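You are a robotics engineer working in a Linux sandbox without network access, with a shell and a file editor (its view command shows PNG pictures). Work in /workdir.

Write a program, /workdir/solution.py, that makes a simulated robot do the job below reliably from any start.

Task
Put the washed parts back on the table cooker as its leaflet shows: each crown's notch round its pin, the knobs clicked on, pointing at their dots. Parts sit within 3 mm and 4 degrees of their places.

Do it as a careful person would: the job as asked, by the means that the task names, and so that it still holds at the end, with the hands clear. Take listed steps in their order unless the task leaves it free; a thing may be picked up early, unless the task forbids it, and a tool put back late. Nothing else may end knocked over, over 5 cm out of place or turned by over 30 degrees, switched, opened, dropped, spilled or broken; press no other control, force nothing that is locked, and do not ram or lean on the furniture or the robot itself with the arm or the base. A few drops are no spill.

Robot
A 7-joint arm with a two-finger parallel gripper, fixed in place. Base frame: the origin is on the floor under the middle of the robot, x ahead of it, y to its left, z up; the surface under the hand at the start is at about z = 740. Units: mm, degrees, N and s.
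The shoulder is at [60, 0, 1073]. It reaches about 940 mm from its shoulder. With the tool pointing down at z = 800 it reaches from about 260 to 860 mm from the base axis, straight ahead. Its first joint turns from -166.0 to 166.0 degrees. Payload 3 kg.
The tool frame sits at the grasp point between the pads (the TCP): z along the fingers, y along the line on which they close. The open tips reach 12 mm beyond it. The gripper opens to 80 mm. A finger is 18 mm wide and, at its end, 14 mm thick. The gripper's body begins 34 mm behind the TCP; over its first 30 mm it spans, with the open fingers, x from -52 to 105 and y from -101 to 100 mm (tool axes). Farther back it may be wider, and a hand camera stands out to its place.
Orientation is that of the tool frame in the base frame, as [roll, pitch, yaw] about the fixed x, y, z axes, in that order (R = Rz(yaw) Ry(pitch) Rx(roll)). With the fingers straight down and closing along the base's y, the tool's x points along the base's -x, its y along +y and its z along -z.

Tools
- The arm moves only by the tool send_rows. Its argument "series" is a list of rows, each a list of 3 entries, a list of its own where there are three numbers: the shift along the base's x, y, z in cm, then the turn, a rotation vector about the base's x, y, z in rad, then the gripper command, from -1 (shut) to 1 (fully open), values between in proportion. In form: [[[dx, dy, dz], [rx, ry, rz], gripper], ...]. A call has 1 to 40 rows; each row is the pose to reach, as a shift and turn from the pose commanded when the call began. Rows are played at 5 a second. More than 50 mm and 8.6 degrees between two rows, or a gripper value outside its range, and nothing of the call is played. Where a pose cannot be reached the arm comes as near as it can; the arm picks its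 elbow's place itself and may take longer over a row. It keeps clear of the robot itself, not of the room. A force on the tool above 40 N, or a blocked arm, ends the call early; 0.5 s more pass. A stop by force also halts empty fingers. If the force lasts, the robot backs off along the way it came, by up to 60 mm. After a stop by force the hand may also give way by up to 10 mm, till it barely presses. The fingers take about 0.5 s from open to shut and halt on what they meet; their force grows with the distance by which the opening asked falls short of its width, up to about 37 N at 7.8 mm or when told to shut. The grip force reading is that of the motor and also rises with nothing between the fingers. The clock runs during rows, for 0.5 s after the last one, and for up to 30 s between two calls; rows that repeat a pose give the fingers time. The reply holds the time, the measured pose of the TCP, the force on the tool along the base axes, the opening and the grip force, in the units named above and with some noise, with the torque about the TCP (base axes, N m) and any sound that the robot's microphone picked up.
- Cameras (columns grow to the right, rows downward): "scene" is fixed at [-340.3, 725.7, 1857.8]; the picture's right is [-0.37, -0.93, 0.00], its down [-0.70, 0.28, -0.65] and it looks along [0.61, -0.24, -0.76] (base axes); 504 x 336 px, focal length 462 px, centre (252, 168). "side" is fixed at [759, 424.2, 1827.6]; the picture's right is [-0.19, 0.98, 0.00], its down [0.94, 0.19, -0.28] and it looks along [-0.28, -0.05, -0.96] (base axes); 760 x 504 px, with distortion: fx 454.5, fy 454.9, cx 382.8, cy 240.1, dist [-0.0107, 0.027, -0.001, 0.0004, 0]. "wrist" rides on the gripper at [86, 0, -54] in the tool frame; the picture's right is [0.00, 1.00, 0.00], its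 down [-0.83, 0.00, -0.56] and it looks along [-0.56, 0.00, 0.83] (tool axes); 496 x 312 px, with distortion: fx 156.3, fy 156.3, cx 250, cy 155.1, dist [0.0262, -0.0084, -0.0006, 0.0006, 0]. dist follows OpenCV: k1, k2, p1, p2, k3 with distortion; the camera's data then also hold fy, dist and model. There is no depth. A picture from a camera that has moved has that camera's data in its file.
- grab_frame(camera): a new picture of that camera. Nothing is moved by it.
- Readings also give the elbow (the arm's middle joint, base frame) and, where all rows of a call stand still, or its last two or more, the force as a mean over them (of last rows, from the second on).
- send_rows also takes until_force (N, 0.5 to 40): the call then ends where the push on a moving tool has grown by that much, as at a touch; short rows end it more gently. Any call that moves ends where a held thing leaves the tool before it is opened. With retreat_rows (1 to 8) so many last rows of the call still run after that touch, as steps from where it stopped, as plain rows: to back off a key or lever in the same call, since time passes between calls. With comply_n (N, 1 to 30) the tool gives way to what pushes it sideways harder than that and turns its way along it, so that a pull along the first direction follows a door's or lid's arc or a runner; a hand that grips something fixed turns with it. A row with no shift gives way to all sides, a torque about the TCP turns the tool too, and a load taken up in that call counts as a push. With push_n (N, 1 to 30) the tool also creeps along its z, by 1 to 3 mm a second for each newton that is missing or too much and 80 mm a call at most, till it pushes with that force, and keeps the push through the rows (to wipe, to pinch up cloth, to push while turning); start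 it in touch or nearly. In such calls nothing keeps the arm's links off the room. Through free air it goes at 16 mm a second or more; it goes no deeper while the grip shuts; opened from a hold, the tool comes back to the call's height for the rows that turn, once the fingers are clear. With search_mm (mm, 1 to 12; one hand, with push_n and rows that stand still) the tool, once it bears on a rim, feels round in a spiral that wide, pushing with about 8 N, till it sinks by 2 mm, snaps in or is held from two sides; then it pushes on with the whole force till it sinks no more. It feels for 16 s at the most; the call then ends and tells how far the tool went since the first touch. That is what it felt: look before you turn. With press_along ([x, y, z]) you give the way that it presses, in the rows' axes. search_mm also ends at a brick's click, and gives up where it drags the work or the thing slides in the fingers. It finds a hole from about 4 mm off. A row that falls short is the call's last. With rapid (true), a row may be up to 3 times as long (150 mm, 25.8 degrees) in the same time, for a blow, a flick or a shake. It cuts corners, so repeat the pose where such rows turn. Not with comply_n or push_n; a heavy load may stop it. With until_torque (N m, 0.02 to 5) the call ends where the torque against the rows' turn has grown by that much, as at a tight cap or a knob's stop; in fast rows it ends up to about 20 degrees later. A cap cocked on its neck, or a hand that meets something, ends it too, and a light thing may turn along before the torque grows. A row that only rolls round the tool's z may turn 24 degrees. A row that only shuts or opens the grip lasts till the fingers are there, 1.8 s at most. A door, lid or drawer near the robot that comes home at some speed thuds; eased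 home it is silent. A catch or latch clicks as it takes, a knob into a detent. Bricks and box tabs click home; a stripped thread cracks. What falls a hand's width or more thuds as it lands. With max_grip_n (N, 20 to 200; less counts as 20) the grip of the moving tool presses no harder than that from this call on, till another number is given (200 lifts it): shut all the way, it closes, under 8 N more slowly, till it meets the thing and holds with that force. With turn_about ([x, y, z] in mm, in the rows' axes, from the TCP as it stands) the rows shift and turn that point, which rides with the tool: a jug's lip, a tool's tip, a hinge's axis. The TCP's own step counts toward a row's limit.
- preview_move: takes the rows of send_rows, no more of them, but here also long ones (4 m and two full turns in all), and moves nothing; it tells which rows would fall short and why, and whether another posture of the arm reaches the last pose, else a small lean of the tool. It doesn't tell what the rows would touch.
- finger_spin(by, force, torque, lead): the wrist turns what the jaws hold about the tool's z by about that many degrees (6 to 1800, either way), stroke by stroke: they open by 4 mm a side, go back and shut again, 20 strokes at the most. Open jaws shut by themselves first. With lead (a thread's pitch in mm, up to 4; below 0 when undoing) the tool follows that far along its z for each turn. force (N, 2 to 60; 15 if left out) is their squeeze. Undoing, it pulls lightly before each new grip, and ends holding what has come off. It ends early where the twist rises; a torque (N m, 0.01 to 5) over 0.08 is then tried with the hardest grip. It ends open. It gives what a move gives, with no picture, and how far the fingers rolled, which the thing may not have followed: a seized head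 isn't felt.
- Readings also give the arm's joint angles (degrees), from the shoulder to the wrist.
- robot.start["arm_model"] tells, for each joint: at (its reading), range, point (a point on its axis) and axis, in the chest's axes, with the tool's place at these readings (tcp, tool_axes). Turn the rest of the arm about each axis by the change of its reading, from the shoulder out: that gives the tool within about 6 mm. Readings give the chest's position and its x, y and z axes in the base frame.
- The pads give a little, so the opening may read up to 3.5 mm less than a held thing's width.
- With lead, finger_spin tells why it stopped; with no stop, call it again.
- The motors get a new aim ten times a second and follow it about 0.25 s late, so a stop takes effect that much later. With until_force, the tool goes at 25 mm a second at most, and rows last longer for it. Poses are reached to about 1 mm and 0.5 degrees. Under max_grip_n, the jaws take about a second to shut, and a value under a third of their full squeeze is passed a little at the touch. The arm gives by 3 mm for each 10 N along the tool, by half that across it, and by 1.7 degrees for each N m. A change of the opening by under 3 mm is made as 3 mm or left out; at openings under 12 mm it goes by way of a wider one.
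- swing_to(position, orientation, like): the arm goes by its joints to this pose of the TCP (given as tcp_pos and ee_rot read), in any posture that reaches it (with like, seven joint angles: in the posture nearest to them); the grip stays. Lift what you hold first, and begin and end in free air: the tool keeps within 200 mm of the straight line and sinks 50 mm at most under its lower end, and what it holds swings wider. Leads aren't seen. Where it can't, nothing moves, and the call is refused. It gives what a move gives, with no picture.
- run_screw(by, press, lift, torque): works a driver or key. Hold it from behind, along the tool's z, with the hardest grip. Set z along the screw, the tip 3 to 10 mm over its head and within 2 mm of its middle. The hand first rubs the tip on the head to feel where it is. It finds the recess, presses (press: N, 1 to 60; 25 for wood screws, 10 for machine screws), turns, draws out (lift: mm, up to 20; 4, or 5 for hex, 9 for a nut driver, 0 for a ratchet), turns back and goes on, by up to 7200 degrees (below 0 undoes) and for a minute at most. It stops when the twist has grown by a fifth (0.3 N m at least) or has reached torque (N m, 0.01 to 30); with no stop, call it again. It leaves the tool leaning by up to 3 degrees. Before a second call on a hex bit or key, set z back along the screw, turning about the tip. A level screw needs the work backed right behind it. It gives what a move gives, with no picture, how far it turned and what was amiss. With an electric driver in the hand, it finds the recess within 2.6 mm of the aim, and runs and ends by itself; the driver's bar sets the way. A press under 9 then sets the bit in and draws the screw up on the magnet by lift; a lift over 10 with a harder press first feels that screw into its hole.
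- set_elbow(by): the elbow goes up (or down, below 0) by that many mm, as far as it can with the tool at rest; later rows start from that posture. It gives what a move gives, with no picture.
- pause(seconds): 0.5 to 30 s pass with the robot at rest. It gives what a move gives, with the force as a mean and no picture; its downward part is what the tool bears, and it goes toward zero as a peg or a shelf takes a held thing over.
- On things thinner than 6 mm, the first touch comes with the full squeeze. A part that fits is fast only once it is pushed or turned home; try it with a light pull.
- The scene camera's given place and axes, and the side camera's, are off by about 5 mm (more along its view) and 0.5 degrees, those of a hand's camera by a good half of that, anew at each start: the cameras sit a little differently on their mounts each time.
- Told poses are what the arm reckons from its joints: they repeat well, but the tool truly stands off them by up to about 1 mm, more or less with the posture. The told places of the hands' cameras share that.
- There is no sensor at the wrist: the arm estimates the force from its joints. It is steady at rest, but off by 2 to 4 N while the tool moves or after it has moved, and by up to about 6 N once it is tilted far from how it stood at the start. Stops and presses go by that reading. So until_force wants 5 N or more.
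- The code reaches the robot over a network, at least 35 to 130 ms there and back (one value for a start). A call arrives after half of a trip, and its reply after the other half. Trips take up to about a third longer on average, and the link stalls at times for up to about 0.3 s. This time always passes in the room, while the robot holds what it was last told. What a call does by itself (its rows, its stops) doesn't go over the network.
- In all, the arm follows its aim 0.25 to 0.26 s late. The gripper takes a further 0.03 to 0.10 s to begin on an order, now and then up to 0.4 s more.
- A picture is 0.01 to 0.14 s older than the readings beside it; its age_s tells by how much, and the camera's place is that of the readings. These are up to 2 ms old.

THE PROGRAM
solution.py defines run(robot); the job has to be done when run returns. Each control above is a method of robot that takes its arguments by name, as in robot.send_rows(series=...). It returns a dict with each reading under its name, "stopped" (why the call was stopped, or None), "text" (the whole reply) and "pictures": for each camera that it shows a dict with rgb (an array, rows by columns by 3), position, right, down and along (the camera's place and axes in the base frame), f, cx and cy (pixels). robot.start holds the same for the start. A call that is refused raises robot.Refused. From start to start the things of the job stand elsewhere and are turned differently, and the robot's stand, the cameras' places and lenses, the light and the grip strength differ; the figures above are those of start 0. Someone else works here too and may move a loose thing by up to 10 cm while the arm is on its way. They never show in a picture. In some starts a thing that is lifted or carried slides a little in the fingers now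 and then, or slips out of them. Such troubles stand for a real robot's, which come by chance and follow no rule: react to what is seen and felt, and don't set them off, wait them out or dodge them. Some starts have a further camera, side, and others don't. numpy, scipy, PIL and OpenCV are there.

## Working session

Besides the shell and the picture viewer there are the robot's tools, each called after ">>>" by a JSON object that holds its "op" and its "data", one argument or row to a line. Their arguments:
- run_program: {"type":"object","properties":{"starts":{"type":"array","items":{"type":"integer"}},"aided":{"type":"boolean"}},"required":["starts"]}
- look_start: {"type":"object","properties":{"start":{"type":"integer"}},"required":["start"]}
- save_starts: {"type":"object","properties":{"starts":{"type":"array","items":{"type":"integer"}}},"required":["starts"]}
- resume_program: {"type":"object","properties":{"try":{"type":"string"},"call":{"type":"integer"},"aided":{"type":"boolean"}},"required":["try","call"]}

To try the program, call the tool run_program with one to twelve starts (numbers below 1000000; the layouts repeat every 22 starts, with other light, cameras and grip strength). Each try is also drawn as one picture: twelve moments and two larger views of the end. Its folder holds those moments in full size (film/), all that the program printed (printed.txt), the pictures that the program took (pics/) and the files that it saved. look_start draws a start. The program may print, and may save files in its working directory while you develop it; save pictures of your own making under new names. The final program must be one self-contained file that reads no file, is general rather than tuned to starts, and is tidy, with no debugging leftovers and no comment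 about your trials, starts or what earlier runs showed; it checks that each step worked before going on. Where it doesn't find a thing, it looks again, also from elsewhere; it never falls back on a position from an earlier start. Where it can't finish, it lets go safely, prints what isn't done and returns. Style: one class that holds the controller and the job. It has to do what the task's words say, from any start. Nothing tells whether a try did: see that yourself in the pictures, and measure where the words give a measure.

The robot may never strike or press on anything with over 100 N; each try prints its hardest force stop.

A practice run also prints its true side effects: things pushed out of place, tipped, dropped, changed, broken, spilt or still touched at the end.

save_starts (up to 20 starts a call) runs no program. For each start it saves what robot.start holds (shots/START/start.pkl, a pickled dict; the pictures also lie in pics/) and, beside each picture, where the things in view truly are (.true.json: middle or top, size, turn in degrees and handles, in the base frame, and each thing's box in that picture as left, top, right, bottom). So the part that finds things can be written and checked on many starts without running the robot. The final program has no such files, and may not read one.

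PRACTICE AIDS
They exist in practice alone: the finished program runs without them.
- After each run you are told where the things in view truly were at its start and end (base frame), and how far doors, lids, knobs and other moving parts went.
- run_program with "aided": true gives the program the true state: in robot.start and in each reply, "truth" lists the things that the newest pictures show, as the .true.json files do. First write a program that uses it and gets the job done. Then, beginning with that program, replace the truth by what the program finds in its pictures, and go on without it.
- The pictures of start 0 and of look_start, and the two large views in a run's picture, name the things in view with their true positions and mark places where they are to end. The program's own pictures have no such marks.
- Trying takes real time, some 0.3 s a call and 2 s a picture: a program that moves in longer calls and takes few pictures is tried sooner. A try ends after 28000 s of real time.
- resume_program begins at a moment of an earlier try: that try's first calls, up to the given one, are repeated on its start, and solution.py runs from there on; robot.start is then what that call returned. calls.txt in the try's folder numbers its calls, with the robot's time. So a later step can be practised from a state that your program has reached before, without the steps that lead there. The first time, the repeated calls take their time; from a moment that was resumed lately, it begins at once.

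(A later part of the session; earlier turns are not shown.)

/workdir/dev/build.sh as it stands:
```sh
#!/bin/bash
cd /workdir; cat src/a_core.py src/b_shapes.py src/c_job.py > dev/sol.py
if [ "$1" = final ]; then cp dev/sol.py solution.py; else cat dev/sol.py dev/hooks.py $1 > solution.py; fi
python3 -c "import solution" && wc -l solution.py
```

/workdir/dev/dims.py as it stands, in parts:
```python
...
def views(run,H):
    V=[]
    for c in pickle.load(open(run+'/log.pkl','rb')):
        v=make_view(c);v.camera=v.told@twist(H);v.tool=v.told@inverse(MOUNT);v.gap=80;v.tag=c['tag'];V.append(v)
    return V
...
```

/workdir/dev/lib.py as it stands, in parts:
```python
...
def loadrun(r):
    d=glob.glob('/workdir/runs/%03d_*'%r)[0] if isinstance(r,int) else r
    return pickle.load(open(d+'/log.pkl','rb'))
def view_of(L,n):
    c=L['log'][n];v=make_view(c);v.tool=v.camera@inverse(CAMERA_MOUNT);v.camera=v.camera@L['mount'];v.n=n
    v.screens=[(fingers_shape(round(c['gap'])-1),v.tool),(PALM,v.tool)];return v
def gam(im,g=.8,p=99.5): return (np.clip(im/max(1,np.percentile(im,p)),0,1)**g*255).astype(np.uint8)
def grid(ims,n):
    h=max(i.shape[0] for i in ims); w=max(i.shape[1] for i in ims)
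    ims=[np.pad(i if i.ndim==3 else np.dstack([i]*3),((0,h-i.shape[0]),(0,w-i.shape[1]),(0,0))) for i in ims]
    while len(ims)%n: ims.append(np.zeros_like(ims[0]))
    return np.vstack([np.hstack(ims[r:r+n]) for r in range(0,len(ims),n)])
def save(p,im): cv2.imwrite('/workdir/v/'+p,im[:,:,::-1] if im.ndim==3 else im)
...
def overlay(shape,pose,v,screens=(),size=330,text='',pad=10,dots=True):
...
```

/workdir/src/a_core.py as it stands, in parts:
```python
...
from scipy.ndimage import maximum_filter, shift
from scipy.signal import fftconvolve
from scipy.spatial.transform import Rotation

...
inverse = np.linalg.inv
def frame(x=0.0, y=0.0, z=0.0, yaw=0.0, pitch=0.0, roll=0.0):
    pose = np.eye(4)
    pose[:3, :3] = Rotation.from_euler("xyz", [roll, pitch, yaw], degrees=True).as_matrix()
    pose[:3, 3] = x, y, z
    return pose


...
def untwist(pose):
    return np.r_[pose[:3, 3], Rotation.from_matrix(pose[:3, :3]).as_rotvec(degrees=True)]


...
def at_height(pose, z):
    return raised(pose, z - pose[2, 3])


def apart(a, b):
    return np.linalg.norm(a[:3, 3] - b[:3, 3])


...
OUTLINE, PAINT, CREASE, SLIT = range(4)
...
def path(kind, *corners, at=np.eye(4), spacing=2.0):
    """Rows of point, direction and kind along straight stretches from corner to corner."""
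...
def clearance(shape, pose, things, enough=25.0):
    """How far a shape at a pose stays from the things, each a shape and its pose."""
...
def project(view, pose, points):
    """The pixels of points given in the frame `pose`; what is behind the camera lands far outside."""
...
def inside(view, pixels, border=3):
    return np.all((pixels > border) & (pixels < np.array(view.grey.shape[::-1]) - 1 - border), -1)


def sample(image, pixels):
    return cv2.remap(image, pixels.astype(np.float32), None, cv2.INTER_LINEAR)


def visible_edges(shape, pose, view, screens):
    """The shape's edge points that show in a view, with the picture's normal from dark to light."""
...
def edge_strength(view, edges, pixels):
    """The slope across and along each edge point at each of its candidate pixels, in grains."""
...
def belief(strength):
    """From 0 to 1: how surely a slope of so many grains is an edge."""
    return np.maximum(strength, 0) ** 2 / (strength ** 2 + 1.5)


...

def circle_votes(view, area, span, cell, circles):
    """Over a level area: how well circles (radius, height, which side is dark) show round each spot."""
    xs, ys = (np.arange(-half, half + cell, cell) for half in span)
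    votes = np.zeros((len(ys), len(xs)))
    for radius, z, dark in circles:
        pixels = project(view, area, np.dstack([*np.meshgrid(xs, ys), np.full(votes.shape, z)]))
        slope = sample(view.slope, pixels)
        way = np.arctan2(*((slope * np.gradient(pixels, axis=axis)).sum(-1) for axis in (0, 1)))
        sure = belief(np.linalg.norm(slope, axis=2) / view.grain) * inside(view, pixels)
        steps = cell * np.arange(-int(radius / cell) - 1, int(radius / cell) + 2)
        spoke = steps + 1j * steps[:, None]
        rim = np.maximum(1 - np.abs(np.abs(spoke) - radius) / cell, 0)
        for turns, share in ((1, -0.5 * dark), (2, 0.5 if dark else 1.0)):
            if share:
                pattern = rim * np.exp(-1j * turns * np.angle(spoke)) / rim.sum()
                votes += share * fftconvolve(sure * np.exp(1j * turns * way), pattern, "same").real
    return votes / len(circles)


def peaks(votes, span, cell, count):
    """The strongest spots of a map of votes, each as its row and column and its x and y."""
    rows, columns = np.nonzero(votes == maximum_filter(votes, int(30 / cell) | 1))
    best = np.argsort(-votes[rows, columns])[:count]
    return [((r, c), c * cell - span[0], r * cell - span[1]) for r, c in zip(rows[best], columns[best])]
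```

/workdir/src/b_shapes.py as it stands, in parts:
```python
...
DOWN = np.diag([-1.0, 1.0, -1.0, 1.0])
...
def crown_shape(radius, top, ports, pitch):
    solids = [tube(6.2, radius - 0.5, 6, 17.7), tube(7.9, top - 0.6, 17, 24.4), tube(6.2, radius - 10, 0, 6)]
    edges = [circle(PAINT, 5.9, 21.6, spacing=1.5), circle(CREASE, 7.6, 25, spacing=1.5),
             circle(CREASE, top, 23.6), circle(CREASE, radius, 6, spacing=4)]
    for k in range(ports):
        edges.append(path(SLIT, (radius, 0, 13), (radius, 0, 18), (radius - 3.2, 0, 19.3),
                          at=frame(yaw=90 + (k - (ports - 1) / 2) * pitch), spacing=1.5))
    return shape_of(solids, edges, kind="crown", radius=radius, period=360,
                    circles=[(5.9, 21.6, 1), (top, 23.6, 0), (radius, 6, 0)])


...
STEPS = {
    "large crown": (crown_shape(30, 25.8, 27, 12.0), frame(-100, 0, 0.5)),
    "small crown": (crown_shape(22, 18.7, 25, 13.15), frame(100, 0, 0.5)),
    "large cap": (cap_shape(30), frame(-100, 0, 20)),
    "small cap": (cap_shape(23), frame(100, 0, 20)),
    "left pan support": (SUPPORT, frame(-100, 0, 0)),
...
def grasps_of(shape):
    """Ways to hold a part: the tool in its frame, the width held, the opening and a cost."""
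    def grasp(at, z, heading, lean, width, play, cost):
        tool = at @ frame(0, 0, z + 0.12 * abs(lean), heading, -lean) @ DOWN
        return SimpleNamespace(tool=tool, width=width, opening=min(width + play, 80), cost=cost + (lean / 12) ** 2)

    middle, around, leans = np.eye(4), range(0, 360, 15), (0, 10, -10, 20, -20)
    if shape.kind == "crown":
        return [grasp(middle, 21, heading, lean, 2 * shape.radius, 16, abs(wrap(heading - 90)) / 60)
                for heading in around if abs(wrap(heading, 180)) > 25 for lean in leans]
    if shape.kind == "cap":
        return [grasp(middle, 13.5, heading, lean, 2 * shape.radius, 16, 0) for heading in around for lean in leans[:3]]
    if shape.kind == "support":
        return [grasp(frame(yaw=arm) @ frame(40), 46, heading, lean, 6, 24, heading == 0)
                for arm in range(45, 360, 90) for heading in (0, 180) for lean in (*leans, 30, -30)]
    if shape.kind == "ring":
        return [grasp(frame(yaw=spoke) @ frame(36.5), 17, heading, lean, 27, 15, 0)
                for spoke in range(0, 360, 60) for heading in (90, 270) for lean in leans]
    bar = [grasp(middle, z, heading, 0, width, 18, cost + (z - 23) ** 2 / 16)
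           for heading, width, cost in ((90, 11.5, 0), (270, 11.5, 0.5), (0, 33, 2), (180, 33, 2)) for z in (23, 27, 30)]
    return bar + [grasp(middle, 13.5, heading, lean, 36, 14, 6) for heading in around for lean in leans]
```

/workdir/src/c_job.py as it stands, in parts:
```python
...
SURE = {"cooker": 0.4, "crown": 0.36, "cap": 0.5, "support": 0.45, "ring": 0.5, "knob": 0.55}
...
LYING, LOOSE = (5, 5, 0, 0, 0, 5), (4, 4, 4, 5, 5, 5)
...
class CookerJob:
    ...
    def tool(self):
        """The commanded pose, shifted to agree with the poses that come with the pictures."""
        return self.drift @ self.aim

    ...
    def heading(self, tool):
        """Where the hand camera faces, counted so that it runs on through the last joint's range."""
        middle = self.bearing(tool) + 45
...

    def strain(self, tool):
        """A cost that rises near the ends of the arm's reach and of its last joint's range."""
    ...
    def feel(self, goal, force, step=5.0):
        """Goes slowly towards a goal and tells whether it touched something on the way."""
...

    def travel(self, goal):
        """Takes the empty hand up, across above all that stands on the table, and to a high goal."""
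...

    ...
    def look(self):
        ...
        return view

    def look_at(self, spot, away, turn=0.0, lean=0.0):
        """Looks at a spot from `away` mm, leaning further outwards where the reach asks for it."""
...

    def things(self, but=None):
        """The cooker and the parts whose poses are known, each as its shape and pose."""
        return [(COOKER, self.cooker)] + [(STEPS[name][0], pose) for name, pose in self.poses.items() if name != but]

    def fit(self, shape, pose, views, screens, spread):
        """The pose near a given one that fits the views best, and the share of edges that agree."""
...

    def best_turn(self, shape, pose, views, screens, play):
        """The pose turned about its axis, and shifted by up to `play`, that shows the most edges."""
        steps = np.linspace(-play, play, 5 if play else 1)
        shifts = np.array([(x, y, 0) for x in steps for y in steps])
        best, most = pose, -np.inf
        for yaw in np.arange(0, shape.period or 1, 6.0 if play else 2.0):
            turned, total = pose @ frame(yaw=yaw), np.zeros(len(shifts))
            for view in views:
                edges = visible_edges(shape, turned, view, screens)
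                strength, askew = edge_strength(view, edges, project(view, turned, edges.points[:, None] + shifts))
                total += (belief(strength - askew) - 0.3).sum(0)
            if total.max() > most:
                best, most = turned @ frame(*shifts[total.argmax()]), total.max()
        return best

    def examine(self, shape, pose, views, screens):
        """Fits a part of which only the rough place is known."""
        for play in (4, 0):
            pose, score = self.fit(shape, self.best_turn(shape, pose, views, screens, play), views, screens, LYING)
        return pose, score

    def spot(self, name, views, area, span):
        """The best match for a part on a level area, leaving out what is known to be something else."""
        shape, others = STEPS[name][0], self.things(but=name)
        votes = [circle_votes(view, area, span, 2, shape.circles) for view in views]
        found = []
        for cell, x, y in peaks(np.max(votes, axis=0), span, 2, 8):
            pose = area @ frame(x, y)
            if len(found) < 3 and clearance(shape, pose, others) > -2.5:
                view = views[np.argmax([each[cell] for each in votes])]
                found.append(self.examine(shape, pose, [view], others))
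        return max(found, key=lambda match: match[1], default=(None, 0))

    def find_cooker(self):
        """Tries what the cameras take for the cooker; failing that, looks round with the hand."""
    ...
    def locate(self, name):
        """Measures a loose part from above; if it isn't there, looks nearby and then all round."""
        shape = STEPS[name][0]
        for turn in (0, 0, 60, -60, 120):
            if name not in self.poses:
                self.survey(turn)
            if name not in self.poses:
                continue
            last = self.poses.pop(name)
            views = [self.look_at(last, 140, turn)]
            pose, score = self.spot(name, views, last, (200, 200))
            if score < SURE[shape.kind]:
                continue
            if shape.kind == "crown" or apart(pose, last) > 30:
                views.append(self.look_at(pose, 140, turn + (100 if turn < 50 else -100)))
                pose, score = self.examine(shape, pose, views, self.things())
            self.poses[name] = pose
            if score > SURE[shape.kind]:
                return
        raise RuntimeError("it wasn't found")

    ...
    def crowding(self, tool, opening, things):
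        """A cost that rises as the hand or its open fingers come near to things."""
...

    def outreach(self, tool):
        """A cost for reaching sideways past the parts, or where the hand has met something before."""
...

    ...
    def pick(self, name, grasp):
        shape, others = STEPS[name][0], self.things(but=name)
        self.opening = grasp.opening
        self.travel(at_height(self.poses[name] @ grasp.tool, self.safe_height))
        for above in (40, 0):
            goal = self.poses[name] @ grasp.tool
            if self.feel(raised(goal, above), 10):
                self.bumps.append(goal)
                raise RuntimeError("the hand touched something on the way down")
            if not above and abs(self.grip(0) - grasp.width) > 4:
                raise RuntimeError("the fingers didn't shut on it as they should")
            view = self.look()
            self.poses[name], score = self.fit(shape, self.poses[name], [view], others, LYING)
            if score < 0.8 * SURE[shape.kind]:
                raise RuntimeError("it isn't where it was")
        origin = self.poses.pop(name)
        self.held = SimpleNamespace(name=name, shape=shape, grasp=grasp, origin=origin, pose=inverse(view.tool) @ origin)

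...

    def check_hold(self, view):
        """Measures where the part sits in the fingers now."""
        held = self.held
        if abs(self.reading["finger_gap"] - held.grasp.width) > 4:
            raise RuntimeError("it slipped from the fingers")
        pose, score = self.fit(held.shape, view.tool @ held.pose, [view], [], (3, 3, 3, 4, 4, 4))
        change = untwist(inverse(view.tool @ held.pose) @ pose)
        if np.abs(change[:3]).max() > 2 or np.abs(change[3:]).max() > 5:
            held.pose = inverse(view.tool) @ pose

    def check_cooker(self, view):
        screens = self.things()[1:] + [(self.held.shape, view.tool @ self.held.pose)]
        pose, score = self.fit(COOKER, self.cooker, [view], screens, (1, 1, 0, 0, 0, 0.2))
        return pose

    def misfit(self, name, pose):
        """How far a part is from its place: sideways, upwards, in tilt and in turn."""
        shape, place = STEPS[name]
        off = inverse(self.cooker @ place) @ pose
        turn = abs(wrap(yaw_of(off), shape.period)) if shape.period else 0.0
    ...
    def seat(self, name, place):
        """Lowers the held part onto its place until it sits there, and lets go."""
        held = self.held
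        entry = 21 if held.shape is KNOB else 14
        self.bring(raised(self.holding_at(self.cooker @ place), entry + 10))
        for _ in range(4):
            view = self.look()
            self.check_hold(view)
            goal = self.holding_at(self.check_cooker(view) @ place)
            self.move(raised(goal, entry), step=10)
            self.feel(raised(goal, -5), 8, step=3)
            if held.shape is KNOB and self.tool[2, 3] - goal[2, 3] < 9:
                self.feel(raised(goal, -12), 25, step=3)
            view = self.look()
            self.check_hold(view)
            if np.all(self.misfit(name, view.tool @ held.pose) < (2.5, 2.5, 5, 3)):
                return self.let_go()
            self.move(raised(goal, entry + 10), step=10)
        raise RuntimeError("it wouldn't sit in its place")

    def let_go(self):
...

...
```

View /workdir/v/a.png

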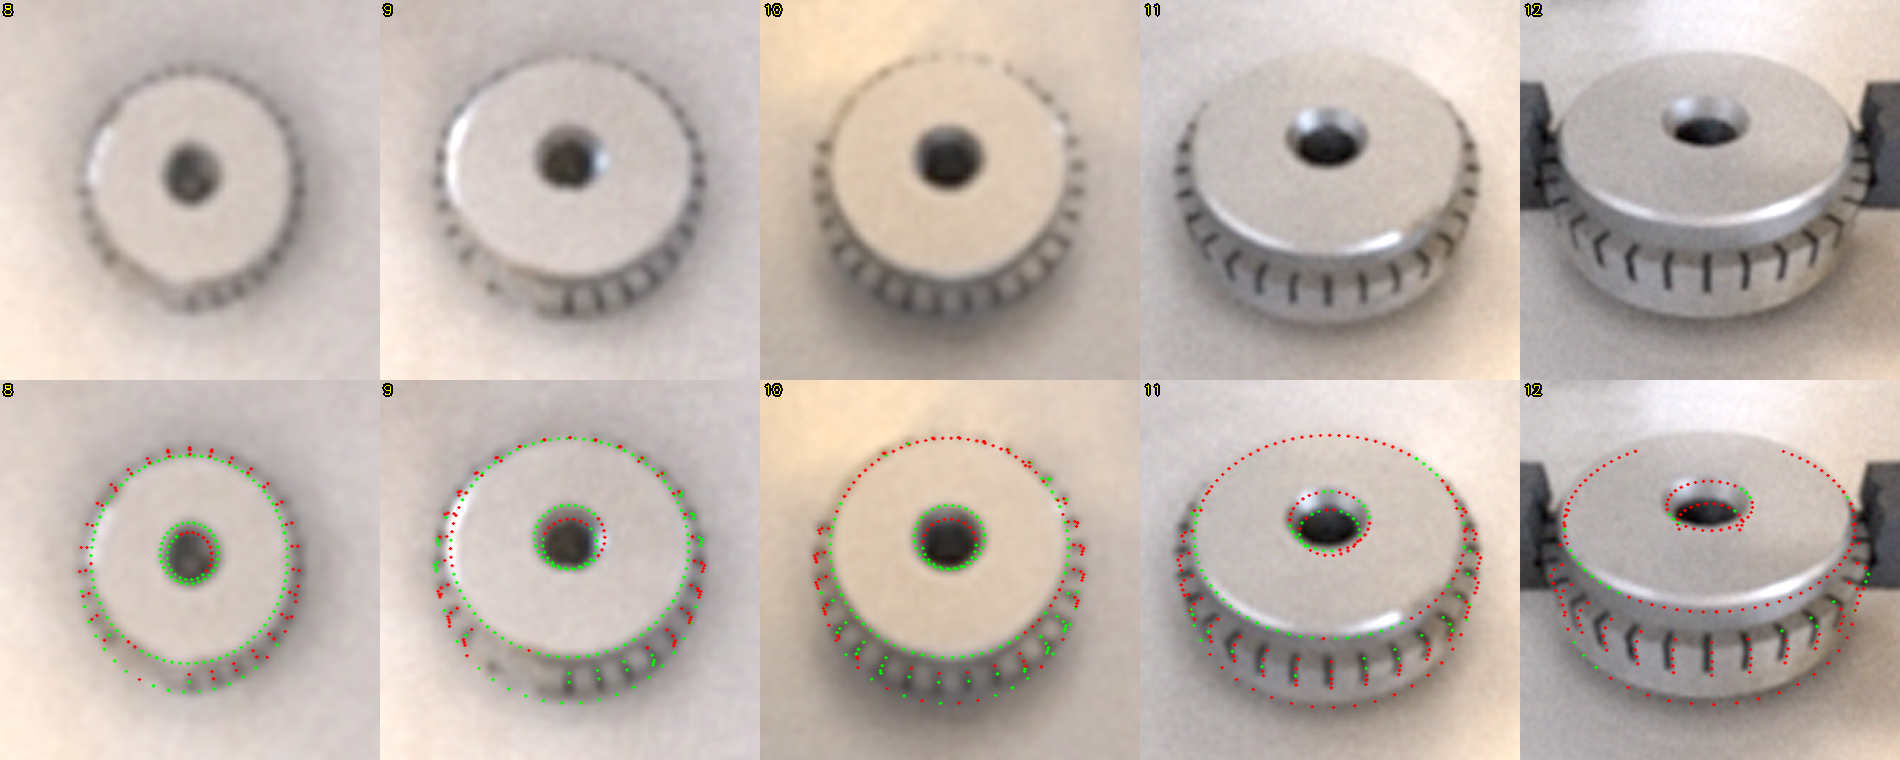

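```bash
cd /workdir; cat > dev/t2.py <<'E'
exec(open('dev/lib.py').read())
L=loadrun(9);sh=STEPS['large crown'][0]
ims=[]
for dots in(False,True):
  for n in(13,14,20,25,32):
    v=view_of(L,n);ims.append(overlay(sh,v.tool@L['log'][n]['held'],v,text=str(n),dots=dots,size=380,pad=16))
save('a.png',grid(ims,5))
E
python3 dev/t2.py
```

```text
(no output)
```

View /workdir/v/a.png

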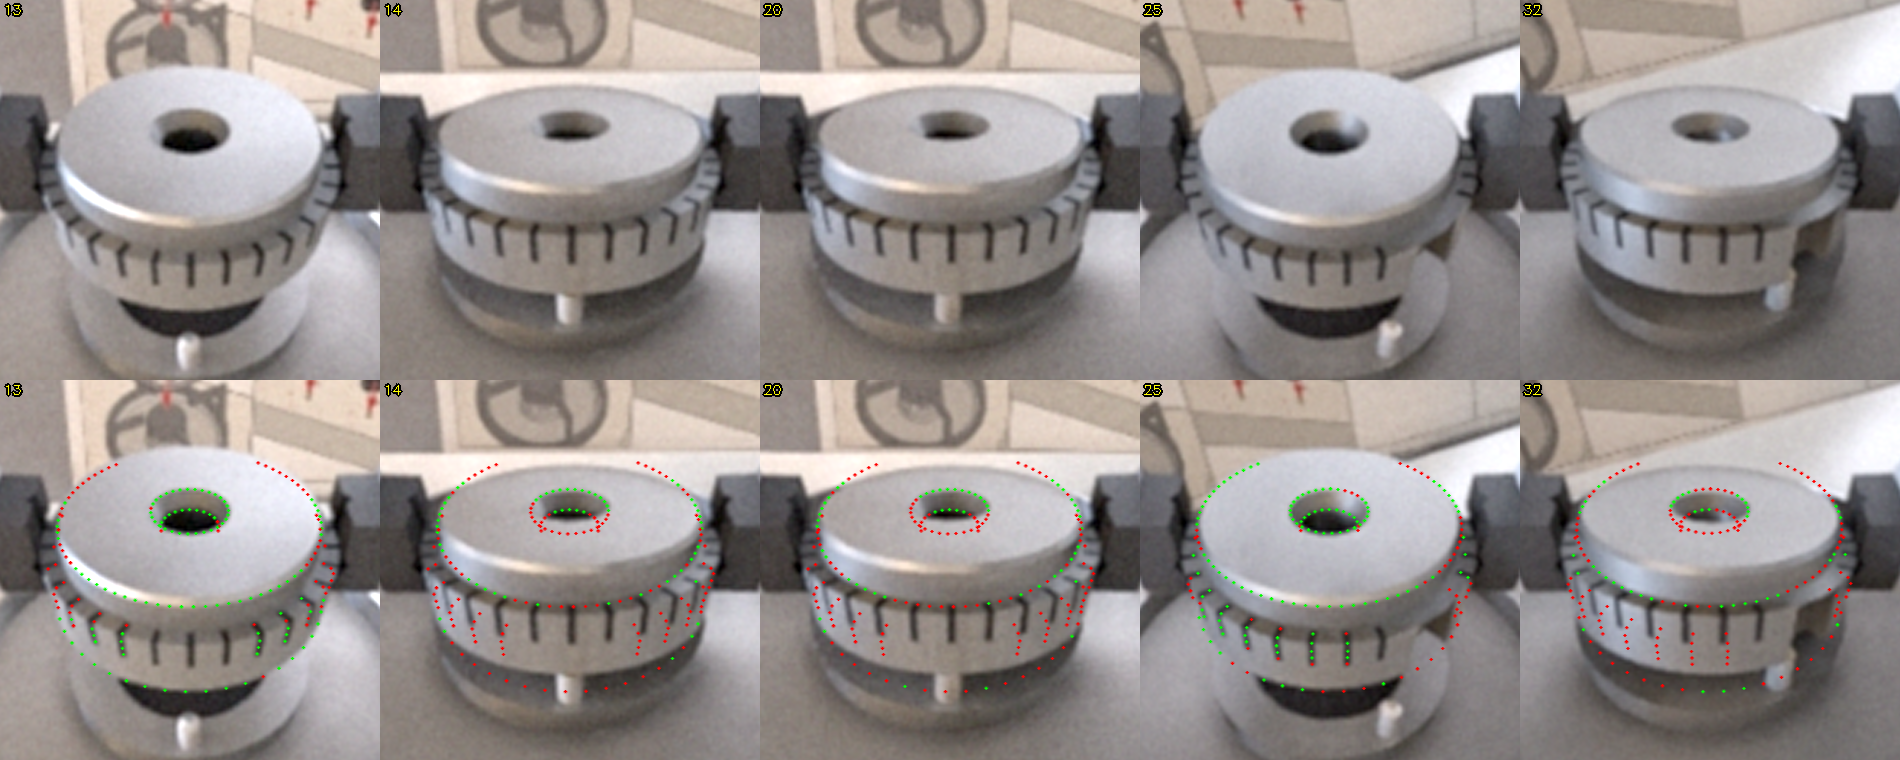

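```bash
cd /workdir; python3 - <<'E'
import re
s=open('src/a_core.py').read()
s=s.replace('''from scipy.signal import fftconvolve
''','')
a=s.index('def circle_votes');b=s.index('def peaks')
s=s[:a]+'''def circle_votes(view, area, span, cell, circles):
    """Over a level area: how well circles (radius, height, which side is dark) show round each spot."""
    xs, ys = np.meshgrid(*(np.arange(-half, half + cell, cell) for half in span))
    votes = np.zeros(xs.shape)
    for z in {z for _, z, _ in circles}:
        pixels = project(view, area, np.dstack([xs, ys, np.full(xs.shape, z)])).astype(np.float32)
        slope = sample(view.slope, pixels)
        way = np.arctan2(*((slope * np.gradient(pixels, axis=axis)).sum(-1) for axis in (0, 1)))
        sure = (belief(np.linalg.norm(slope, axis=2) / view.grain) * inside(view, pixels)).astype(np.float32)
        for radius, _, dark in (c for c in circles if c[1] == z):
            steps = cell * np.arange(-int(radius / cell) - 1, int(radius / cell) + 2)
            spoke = steps + 1j * steps[:, None]
            rim = np.maximum(1 - np.abs(np.abs(spoke) - radius) / cell, 0)
            for turns, share in ((1, 0.5 * dark), (2, 0.5)) if dark else ((2, 1.0),):
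                for wave in (np.cos, np.sin):
                    votes += cv2.filter2D(sure * wave(turns * way), -1, share * rim * wave(turns * np.angle(spoke)) / rim.sum(),
                                          borderType=cv2.BORDER_CONSTANT)
    return votes / len(circles)


'''+s[b:]
s=s.replace('''def circle_votes''','''def best_match(shape, poses, shifts, views, screens):
    """Of all the poses, each moved by each of the shifts, the one whose edges show best."""
    totals, counts = np.zeros((len(poses), len(shifts))), np.zeros((len(poses), 1))
    for k, pose in enumerate(poses):
        for view in views:
            edges = visible_edges(shape, pose, view, screens)
            pixels = project(view, pose, edges.points[:, None] + shifts @ pose[:3, :3])
            strength, askew = edge_strength(view, edges, pixels)
            totals[k] += belief(strength - askew).sum(0)
            counts[k] += len(pixels)
    merit = totals - 0.5 * counts * (totals / np.maximum(counts, 1)).max()
    k, j = np.unravel_index(merit.argmax(), merit.shape)
    return frame(*shifts[j]) @ poses[k]


def lattice(pose, xs=(0,), ys=(0,), zs=(0,)):
    """Shifts along a pose's axes, in all combinations."""
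    return np.stack(np.meshgrid(xs, ys, zs), -1).reshape(-1, 3) @ pose[:3, :3].T


def circle_votes''')
open('src/a_core.py','w').write(s)

s=open('src/b_shapes.py').read()
s=s.replace('''    for k in range(ports):''','''    edges += [path(CREASE, (x, -np.sqrt(radius ** 2 - x ** 2), 7), (x, -np.sqrt(radius ** 2 - x ** 2), 17), spacing=1.2)
              for x in (-5, 5)]
    for k in range(ports):''')
open('src/b_shapes.py','w').write(s)

s=open('src/c_job.py').read()
a=s.index('    def best_turn');b=s.index('    def spot')
s=s[:a]+'''    def examine(self, shape, pose, views, screens):
        """Fits a part of which only the rough place is known."""
        for steps, turn in (((-4, -2, 0, 2, 4), 6), ((-0.6, 0, 0.6), 2)):
            turned = [pose @ frame(yaw=yaw) for yaw in range(0, shape.period or 1, turn)]
            pose = best_match(shape, turned, lattice(pose, steps, steps), views, screens)
            pose, score = self.fit(shape, pose, views, screens, LYING)
        return pose, score

'''+s[b:]
s=s.replace('''        found = []
        for cell, x, y in peaks(np.max(votes, axis=0), span, 2, 8):
            pose = area @ frame(x, y)
            if len(found) < 3 and clearance(shape, pose, others) > -2.5:
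                view = views[np.argmax([each[cell] for each in votes])]
                found.append(self.examine(shape, pose, [view], others))
''','''        found = []
        for cell, x, y in peaks(np.max(votes, axis=0), span, 2, 8):
            pose = area @ frame(x, y)
            if len(found) < 3 and clearance(shape, pose, others) > -2.5:
                view = views[np.argmax([each[cell] for each in votes])]
                found.append(self.examine(shape, pose, [view], others))
                if found[-1][1] > SURE[shape.kind] + 0.15:
                    break
''')
s=s.replace('''            if shape.kind == "crown" or apart(pose, last) > 30:
                views.append(self.look_at(pose, 140, turn + (100 if turn < 50 else -100)))
                pose, score = self.examine(shape, pose, views, self.things())
''','''            if shape.kind == "crown":
                pose, score = self.examine(shape, pose, [self.look_down_on(pose)], self.things())
            elif apart(pose, last) > 30:
                pose, score = self.examine(shape, pose, views + [self.look_at(pose, 140, turn)], self.things())
''')
s=s.replace('''    def things(self''','''    def look_down_on(self, pose):
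        """Looks from close by and straight above, where all ports of a crown show."""
        def cost(tool):
            swing = abs(self.heading(tool) - self.heading(self.tool)) / 150
            return swing + self.strain(tool) + self.outreach(tool) + self.crowding(tool, 80, self.things())

        tool = min((frame(*pose[:3, 3], heading) @ frame(70, 0, 92) @ DOWN for heading in range(0, 360, 20)), key=cost)
        self.travel(at_height(tool, max(tool[2, 3], self.safe_height)))
        self.feel(tool, 10)
        return self.look()

    def things(self''')
a=s.index('    def check_hold');b=s.index('    def check_cooker')
s=s[:a]+'''    def check_hold(self, view):
        """Measures where the part sits in the fingers now, if it has slid or swung there."""
        held = self.held
        if abs(self.reading["finger_gap"] - held.grasp.width) > 4:
            raise RuntimeError("it slipped from the fingers")
        before = view.tool @ held.pose
        pose, score = self.fit(held.shape, before, [view], [], LOOSE)
        if score < 0.8 * held.score:
            swung = [view.tool @ frame(pitch=pitch) @ held.pose for pitch in range(-30, 31, 3)]
            steps = np.arange(-12, 13)
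            match = best_match(held.shape, swung, lattice(view.tool, xs=steps, zs=steps), [view], [])
            match = self.fit(held.shape, match, [view], [], LOOSE)
            if match[1] > score + 0.08:
                pose, score = match
        change = untwist(inverse(before) @ pose)
        if np.abs(change[:3]).max() > 2 or np.abs(change[3:]).max() > 4:
            held.pose, held.score = inverse(view.tool) @ pose, score

'''+s[b:]
s=s.replace("origin=origin, pose=inverse(view.tool) @ origin)","origin=origin, score=score,\n                                    pose=inverse(view.tool) @ origin)")
s=s.replace('''            self.let_go()
        self.held = None''','''            name, origin = self.held.name, self.held.origin
            self.let_go()
            self.poses[name] = origin
        self.held = None''')
s=s.replace('''            goal = self.poses[name] @ grasp.tool
            if self.feel''','''            goal = self.poses[name] @ grasp.tool
            if self.feel''')
open('src/c_job.py','w').write(s)
E
dev/build.sh
```

```text
950 solution.py
```

>>> {"op": "run_program", "data": {
  "starts": [0,3]
}}

```text
start 0: the program ran to its end; ended at 261 s after 158 calls; force stops 0; side effects: none; picture: runs/010_start0/film.png
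truly, at the start (base frame, mm): large burner crown middle [268.0, 581.0, 752.0], turned -44.0 degrees; large burner cap middle [481.0, 241.0, 745.0], turned -13.0 degrees; pan support middle [432.0, 749.0, 762.0], turned -126.0 degrees; small burner crown middle [406.0, 319.0, 752.0], turned -169.0 degrees; small burner cap middle [262.0, 434.0, 745.0], turned 140.0 degrees; pan support middle [829.0, 251.0, 762.0], turned 138.0 degrees; coffee pot ring middle [708.0, 131.0, 746.0], turned 119.0 degrees; cooker knob middle [333.0, 411.0, 752.0], turned -162.0 degrees; cooker knob middle [567.0, 190.0, 752.0], turned -164.0 degrees; table cooker middle [577.0, 443.0, 780.0], turned -45.0 degrees
truly, at the end (base frame, mm): large burner crown middle [518.0, 525.0, 815.0], turned -45.0 degrees; large burner cap middle [481.0, 241.0, 745.0], turned -13.0 degrees; pan support middle [432.0, 749.0, 762.0], turned -126.0 degrees; small burner crown middle [399.0, 320.0, 752.0], turned -172.0 degrees; small burner cap middle [262.0, 434.0, 745.0], turned 140.0 degrees; pan support middle [829.0, 251.0, 762.0], turned 138.0 degrees; coffee pot ring middle [708.0, 131.0, 746.0], turned 119.0 degrees; cooker knob middle [333.0, 411.0, 752.0], turned -162.0 degrees; cooker knob middle [567.0, 190.0, 752.0], turned -164.0 degrees; table cooker middle [577.0, 443.0, 780.0], turned -45.0 degrees
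COOKER 587.98 452.94 801.82 -44.85
small crown: it wouldn't sit in its place
small crown: it wouldn't sit in its place
small crown: it wouldn't sit in its place
Not done: small crown, large cap, small cap, left pan support, right pan support, coffee pot ring, left knob, right knob

start 3: the program crashed; ended at 111 s after 52 calls; force stops 0; side effects: none; picture: runs/010_start3/film.png
truly, at the start (base frame, mm): large burner crown middle [162.0, 565.0, 752.0], turned -43.0 degrees; large burner cap middle [452.0, 195.0, 745.0], turned 119.0 degrees; pan support middle [366.0, 688.0, 762.0], turned 161.0 degrees; small burner crown middle [376.0, 259.0, 752.0], turned 37.0 degrees; small burner cap middle [260.0, 353.0, 745.0], turned -19.0 degrees; pan support middle [819.0, 199.0, 762.0], turned -71.0 degrees; coffee pot ring middle [644.0, 36.0, 746.0], turned -41.0 degrees; cooker knob middle [369.0, 344.0, 752.0], turned 127.0 degrees; cooker knob middle [561.0, 141.0, 752.0], turned 136.0 degrees; table cooker middle [542.0, 407.0, 780.0], turned -45.0 degrees
truly, at the end (base frame, mm): large burner crown middle [260.0, 525.0, 752.0], turned -42.0 degrees; large burner cap middle [452.0, 195.0, 745.0], turned 119.0 degrees; pan support middle [366.0, 688.0, 762.0], turned 161.0 degrees; small burner crown middle [376.0, 259.0, 752.0], turned 37.0 degrees; small burner cap middle [260.0, 353.0, 745.0], turned -19.0 degrees; pan support middle [819.0, 199.0, 762.0], turned -71.0 degrees; coffee pot ring middle [644.0, 36.0, 746.0], turned -41.0 degrees; cooker knob middle [369.0, 344.0, 752.0], turned 127.0 degrees; cooker knob middle [561.0, 141.0, 752.0], turned 136.0 degrees; glass peg middle [132.0, 663.0, 801.0], turned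 135.0 degrees; glass peg middle [164.0, 694.0, 801.0], turned 135.0 degrees; glass peg middle [196.0, 726.0, 801.0], turned 135.0 degrees; drain stopper middle [65.0, 602.0, 752.0], turned 135.0 degrees; peg block middle [196.0, 726.0, 753.0], turned -45.0 degrees; divider middle [227.0, 757.0, 800.0], turned -45.0 degrees; divider middle [259.0, 789.0, 800.0], turned -45.0 degrees
COOKER 552.06 418.15 803.04 -45.11
large crown: it wouldn't sit in its place
Traceback (most recent call last):
  File "solution.py", line 876, in insist
    step(*arguments)
    ~~~~^^^^^^^^^^^^
  File "solution.py", line 943, in fit_part
    try: return super().fit_part(name,*a)
                ~~~~~~~~~~~~~~~~^^^^^^^^^
  File "solution.py", line 869, in fit_part
    self.seat(name, place)
    ~~~~~~~~~^^^^^^^^^^^^^
  File "solution.py", line 834, in seat
    raise RuntimeError("it wouldn't sit in its place")
RuntimeError: it wouldn't sit in its place

During handling of the above exception, another exception occurred:

Traceback (most recent call last):
  File "solution.py", line 947, in run
    try: d.run()
         ~~~~~^^
  File "solution.py", line 888, in run
    if not self.insist(name, self.fit_part, name):
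           ~~~~~~~~~~~^^^^^^^^^^^^^^^^^^^^^^^^^^^
  File "solution.py", line 880, in insist
    self.free_hand()
    ~~~~~~~~~~~~~~^^
  File "solution.py", line 854, in free_hand
    self.bring(raised(goal, 20))
    ~~~~~~~~~~^^^^^^^^^^^^^^^^^^
  File "solution.py", line 784, in bring
    self.move(start, end, goal, step=30)
    ~~~~~~~~~^^^^^^^^^^^^^^^^^^^^^^^^^^^
  File "solution.py", line 566, in move
    raise RuntimeError(f"the arm didn't arrive ({stop})")
RuntimeError: the arm didn't arrive (stopped in row 12: the held thing left the tool; the commanded pose is now the measured one)
```

```bash
cd /workdir; sed -n '/== large crown/,$p' runs/010_start0/trace.txt | cut -c1-130 | head -52; echo; sed -n '/calib/p;/== large crown/,$p' runs/010_start3/trace.txt | cut -c1-130 | head -60
```

```text
   36 == large crown cpu 24
   58   examine crown 30 [9] [267.6 580.7 739.8] -79.9 0.51
   65   play {'until_force': 10} 12 z 832.0 want 831.8 F [0.0, 1.1, 1.6] gap 79.9  
   65   examine crown 30 [10] [268.2 580.2 739.8] -44.1 0.56
   65  plan head 136 -> 135 tilt 0 z 21 w 60 cost 0.8 strain 0.0 0.0 out 0.2 clear [25.  25.  25.   6.5]
   74   play {'until_force': 10} 19 z 800.8 want 800.8 F [0.2, 1.8, 0.6] gap 76.2  
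   74   fit pick crown [11] [-0.47 -0.16  0.    0.    0.    0.02] 0.52
   77   play {'until_force': 10} 10 z 760.8 want 760.8 F [0.6, 0.8, 0.6] gap 76.2  
   78   grip 0 58.8 36.9
   78   fit pick crown [12] [-0.29  0.11  0.    0.    0.   -0.23] 0.52
   82   fit check_hold crown [13] [ 0.17  0.22  0.26  0.5   0.01 -0.38] 0.55
   82   fit check_cooker cooker [13] [-0.16  0.23 -0.   -0.    0.    0.01] 0.84
   85   play {'until_force': 8} 8 z 823.9 want 818.6 F [-1.0, 1.2, 1.9] gap 58.8  stopped in row 8: the force on the tool changed 
   85   fit check_hold crown [14] [-0.26  0.54  0.26  0.61  0.6  -0.23] 0.64
   85   misfit [1.02 0.37 0.07 0.17]
   87   grip 73 72.8 0.1
   88   fit check_place crown [15] [ 0.09 -0.2   0.98  0.38  0.85  0.22] 0.59
   88   misfit [0.79 1.34 0.85 0.35]
   88 == small crown cpu 27
   91   examine crown 22 [16] [405.1 318.5 739.8] -109.4 0.47
   91   examine crown 22 [16] [266.7 421.8 739.8] -55.1 0.17
   99   play {'until_force': 10} 12 z 831.9 want 831.8 F [-0.1, 0.8, 0.5] gap 79.9  
   99   examine crown 22 [17] [405.6 318.3 739.8] -156.4 0.47
   99  plan head 98 -> 210 tilt 0 z 21 w 44 cost 2.0 strain 0.0 0.0 out 0.0 clear [22.4 25.  25.   5.6]
  106   play {'until_force': 10} 19 z 800.9 want 800.8 F [-0.8, 1.5, 1.7] gap 59.8  
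  106   fit pick crown [18] [-0.1  -0.39  0.   -0.    0.    5.39] 0.52
  108   play {'until_force': 10} 9 z 760.9 want 760.8 F [-0.9, 0.9, 0.6] gap 59.8  
  110   grip 0 44.9 37.5
  110   fit pick crown [19] [ 0.32 -0.11  0.   -0.    0.   -0.47] 0.51
  115   fit check_hold crown [20] [ 0.95  0.28  0.88 -0.67 -0.02  0.2 ] 0.55
  115   fit check_cooker cooker [20] [ 0.18 -0.51  0.   -0.   -0.    0.01] 0.75
  118   play {'until_force': 8} 8 z 833.4 want 818.5 F [-0.9, 1.5, 0.9] gap 44.9  stopped in row 4: the force on the tool changed 
  118   fit check_hold crown [21] [-1.01 -0.48  0.66 -2.58  4.31 -0.19] 0.55
  118   misfit [ 1.3  10.51  4.86  0.07]
  119   fit check_hold crown [22] [ 0.9   0.42  0.57  0.18 -0.55  0.15] 0.56
  119   fit check_cooker cooker [22] [ 0.09 -0.49  0.   -0.   -0.   -0.01] 0.74
  122   play {'until_force': 8} 8 z 832.6 want 817.9 F [0.1, 0.3, 1.5] gap 44.9  stopped in row 6: the force on the tool changed b
  122   fit check_hold crown [23] [-0.84 -0.92  1.97 -7.16 10.76 -0.09] 0.54
  122   misfit [ 0.76 11.76 13.03  0.19]
  123   fit check_hold crown [24] [-0.5  -0.08 -0.31  0.02  0.76 -0.05] 0.55
  123   fit check_cooker cooker [24] [ 0.28 -0.36  0.   -0.   -0.   -0.03] 0.82
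  125   play {'until_force': 8} 8 z 832.4 want 815.4 F [0.6, 0.8, 2.1] gap 44.9  stopped in row 4: the force on the tool changed b
  125   fit check_hold crown [25] [-0.64 -0.17 -0.04 -0.6   1.63 -0.19] 0.52
  125   misfit [ 0.06 12.48  0.08  0.1 ]
  127   fit check_hold crown [26] [-0.75 -0.05 -0.22 -0.32  1.61 -0.36] 0.54
  127   fit check_cooker cooker [26] [ 0.12 -0.4   0.   -0.   -0.   -0.04] 0.81
  129   play {'until_force': 8} 8 z 832.7 want 815.4 F [-0.6, 0.6, 0.4] gap 44.9  stopped in row 4: the force on the tool changed 
  129   fit check_hold crown [27] [-1.09 -0.19  0.24 -1.25  3.78  0.01] 0.51
  129   misfit [ 0.68 11.79  0.08  0.09]
  130 !! it wouldn't sit in its place
  131   grip 0 44.9 36.9
  138   play {'until_force': 8} 6 z 759.7 want 752.9 F [-1.3, 0.7, -0.5] gap 44.9  stopped in row 5: the force on the tool changed

   28 calib [-1.45  0.92  3.23 -0.19 -0.07  0.2 ] [552.06 418.15 803.04] -45.11
   38 == large crown cpu 26
   61   examine crown 30 [9] [161.3 564.8 741. ] -78.7 0.55
   69   play {'until_force': 10} 12 z 833.1 want 833.0 F [1.0, -0.3, -1.4] gap 79.9  
   69   examine crown 30 [10] [161.8 564.8 741. ] -19.4 0.57
   69  plan head 161 -> 135 tilt 0 z 21 w 60 cost 0.8 strain 0.0 0.0 out 0.5 clear [25.  25.  25.   6.5]
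   80   play {'until_force': 10} 19 z 802.0 want 802.0 F [2.2, -0.2, 0.8] gap 76.2  
   80   fit pick crown [11] [-0.55  0.11 -0.    0.   -0.    0.06] 0.54
   83   play {'until_force': 10} 10 z 762.0 want 762.0 F [0.8, -0.5, -0.4] gap 76.2  
   84   grip 0 58.5 31.9
   84   fit pick crown [12] [-0.3  -0.22  0.   -0.   -0.    0.19] 0.53
   89   fit check_hold crown [13] [-0.31  0.06  0.    0.12  0.75  0.09] 0.55
   89   fit check_cooker cooker [13] [-0.26 -0.17 -0.    0.   -0.    0.08] 0.83
   92   play {'until_force': 8} 8 z 831.2 want 819.7 F [3.7, -1.1, 0.5] gap 58.1  stopped in row 5: the force on the tool changed 
   92   fit check_hold crown [14] [-0.19  0.5  -0.82  1.11 -1.15 -5.72] 0.23
   92   fit check_hold crown [14] [ 4.19 -3.51  1.08 -3.71 -6.06  2.34] 0.52
   92   misfit [ 3.16  7.23 13.16  2.28]
   93   fit check_hold crown [15] [ 0.36 -0.09  0.04 -0.01 -0.3  -0.3 ] 0.47
   93   fit check_cooker cooker [15] [-0.14 -0.27  0.    0.    0.    0.03] 0.81
   96   play {'until_force': 8} 8 z 834.1 want 819.1 F [-0.2, 1.0, -0.9] gap 58.1  stopped in row 5: the force on the tool changed
   96   fit check_hold crown [16] [ 0.32 -1.09  0.73 -1.29  0.19  1.26] 0.29
   96   fit check_hold crown [16] [-0.85  0.6   0.6   2.15  1.96  1.03] 0.49
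   96   misfit [ 2.4  10.66  6.03  1.64]
   98   fit check_hold crown [17] [-0.05  0.16  0.    0.09  0.03 -0.1 ] 0.48
   98   fit check_cooker cooker [17] [-0.23 -0.35  0.    0.    0.    0.02] 0.79
  101   play {'until_force': 8} 8 z 833.6 want 818.6 F [-0.1, -0.4, -1.4] gap 58.1  stopped in row 4: the force on the tool change
  101   fit check_hold crown [18] [ 0.49 -0.83  0.37 -2.17 -1.74  0.79] 0.52
  101   misfit [ 0.65 10.05  0.1   0.07]
  102   fit check_hold crown [19] [ 0.44 -0.94  0.36 -2.24 -1.73  0.97] 0.51
  102   fit check_cooker cooker [19] [-0.29 -0.21  0.    0.    0.    0.01] 0.73
  105   play {'until_force': 8} 8 z 833.1 want 818.6 F [0.9, -0.5, 0.5] gap 58.1  stopped in row 4: the force on the tool changed 
  105   fit check_hold crown [20] [ 0.51 -0.81  0.39 -2.44 -2.05  0.8 ] 0.51
  105   misfit [0.57 9.6  0.39 0.41]
  107 !! it wouldn't sit in its place
  108   grip 0 58.1 31.0
  111   play {} 19 z 862.5 want 781.1 F [0.2, -2.7, -2.4] gap 0.0 thud stopped in row 12: the held thing left the tool; the comman
  111 end cpu 30
```

```bash
cd /workdir; cat > dev/t2.py <<'E'
exec(open('dev/lib.py').read())
ims=[];ims2=[]
for r,n,nm,P in(('010_start0',10,'large crown',frame(268.2,580.2,739.8,-44)),('010_start0',17,'small crown',frame(405.6,318.3,739.8,-169)),('010_start3',10,'large crown',frame(161.8,564.8,741,-43)),('010_start0',18,'small crown',frame(405.3,318.6,739.8,-169)),('010_start3',11,'large crown',frame(161.4,565.2,741,-43))):
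    L=loadrun('runs/'+r);v=view_of(L,n);sh=STEPS[nm][0]
    ims.append(overlay(sh,P,v,text=str(n),dots=False,size=380));ims2.append(overlay(sh,P,v,size=380))
save('a.png',grid(ims+ims2,5))
E
python3 dev/t2.py
```

```text
(no output)
```

View /workdir/v/a.png

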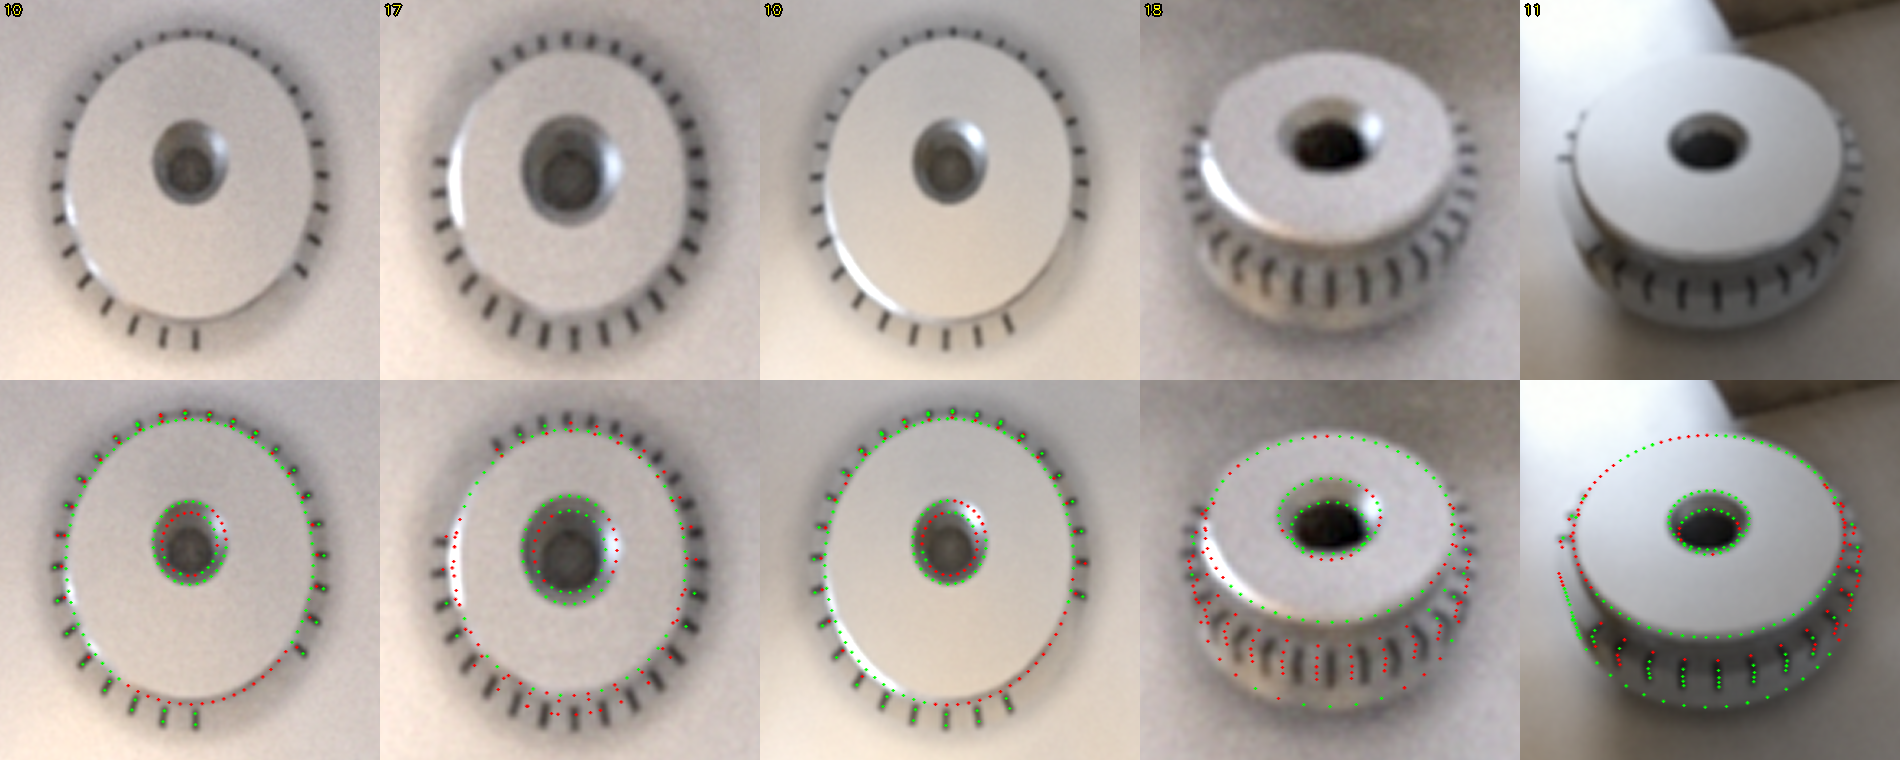

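```bash
cd /workdir; cat > dev/t2.py <<'E'
exec(open('dev/lib.py').read())
from scipy.ndimage import gaussian_filter1d as gf
from scipy.signal import find_peaks
ims=[]
for r,n,nm,P in(('010_start0',10,'large crown',frame(268.2,580.2,739.8,-44)),('010_start0',17,'small crown',frame(405.6,318.3,739.8,-169)),('010_start3',10,'large crown',frame(161.8,564.8,741,-43))):
    L=loadrun('runs/'+r);v=view_of(L,n);sh=STEPS[nm][0]
    th=np.radians(np.arange(-180,180,.25)+90);rr=np.arange(sh.radius-7,sh.radius+4,.125)
    pts=np.dstack([np.outer(rr,np.cos(th)),np.outer(rr,np.sin(th)),np.full((len(rr),len(th)),18.5)])
    im=cv2.remap(v.rgb,project(v,P,pts).astype(np.float32),None,cv2.INTER_CUBIC);ims.append(gam(im))
    d=im.mean(2)[36:52].mean(0);d=gf(d,20,mode='wrap')-gf(d,3,mode='wrap');p,_=find_peaks(d,height=4);print(len(p),p/4-180,d[p].round())
save('a.png',grid(ims,1))
E
python3 dev/t2.py
```

```text
27 [-155.75 -143.75 -131.75 -119.75 -107.75  -95.75  -84.    -72.25  -60.    -48.25  -36.25  -24.5   -12.5    -0.5    11.5    23.75   35.75   47.75   59.75   71.75   83.75   95.75  107.75  120.
  132.    144.    156.  ] [33. 30. 30. 27. 26. 25. 18. 17. 17. 12. 14. 13. 14. 17. 18. 19. 25. 25. 28. 33. 33. 39. 42. 42. 43. 39. 39.]
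28 [-169.5  -155.25 -143.25 -131.5  -119.25 -107.25  -95.25  -83.25  -71.    -59.    -47.25  -35.25  -23.    -11.      0.75   13.     24.75   36.75   48.5    60.5    72.5    84.5    96.25  108.25
  120.25  132.75  144.25  156.5 ] [ 4. 17. 14. 17. 20. 19. 21. 20. 20. 17. 17. 16. 17. 15. 12. 12. 10. 10.  7.  7.  9.  7.  7.  9. 10. 10. 11. 12.]
27 [-155.75 -143.75 -131.75 -120.   -108.    -96.25  -84.25  -72.25  -60.5   -48.5   -36.5   -24.75  -12.75   -0.75   11.25   23.25   35.25   47.25   59.25   71.5    83.5    95.5   107.5   119.75
  132.    144.    156.  ] [27. 24. 22. 20. 18. 16. 14. 12. 12. 13. 14. 12. 16. 19. 19. 23. 24. 28. 30. 33. 33. 37. 38. 36. 34. 34. 36.]
```

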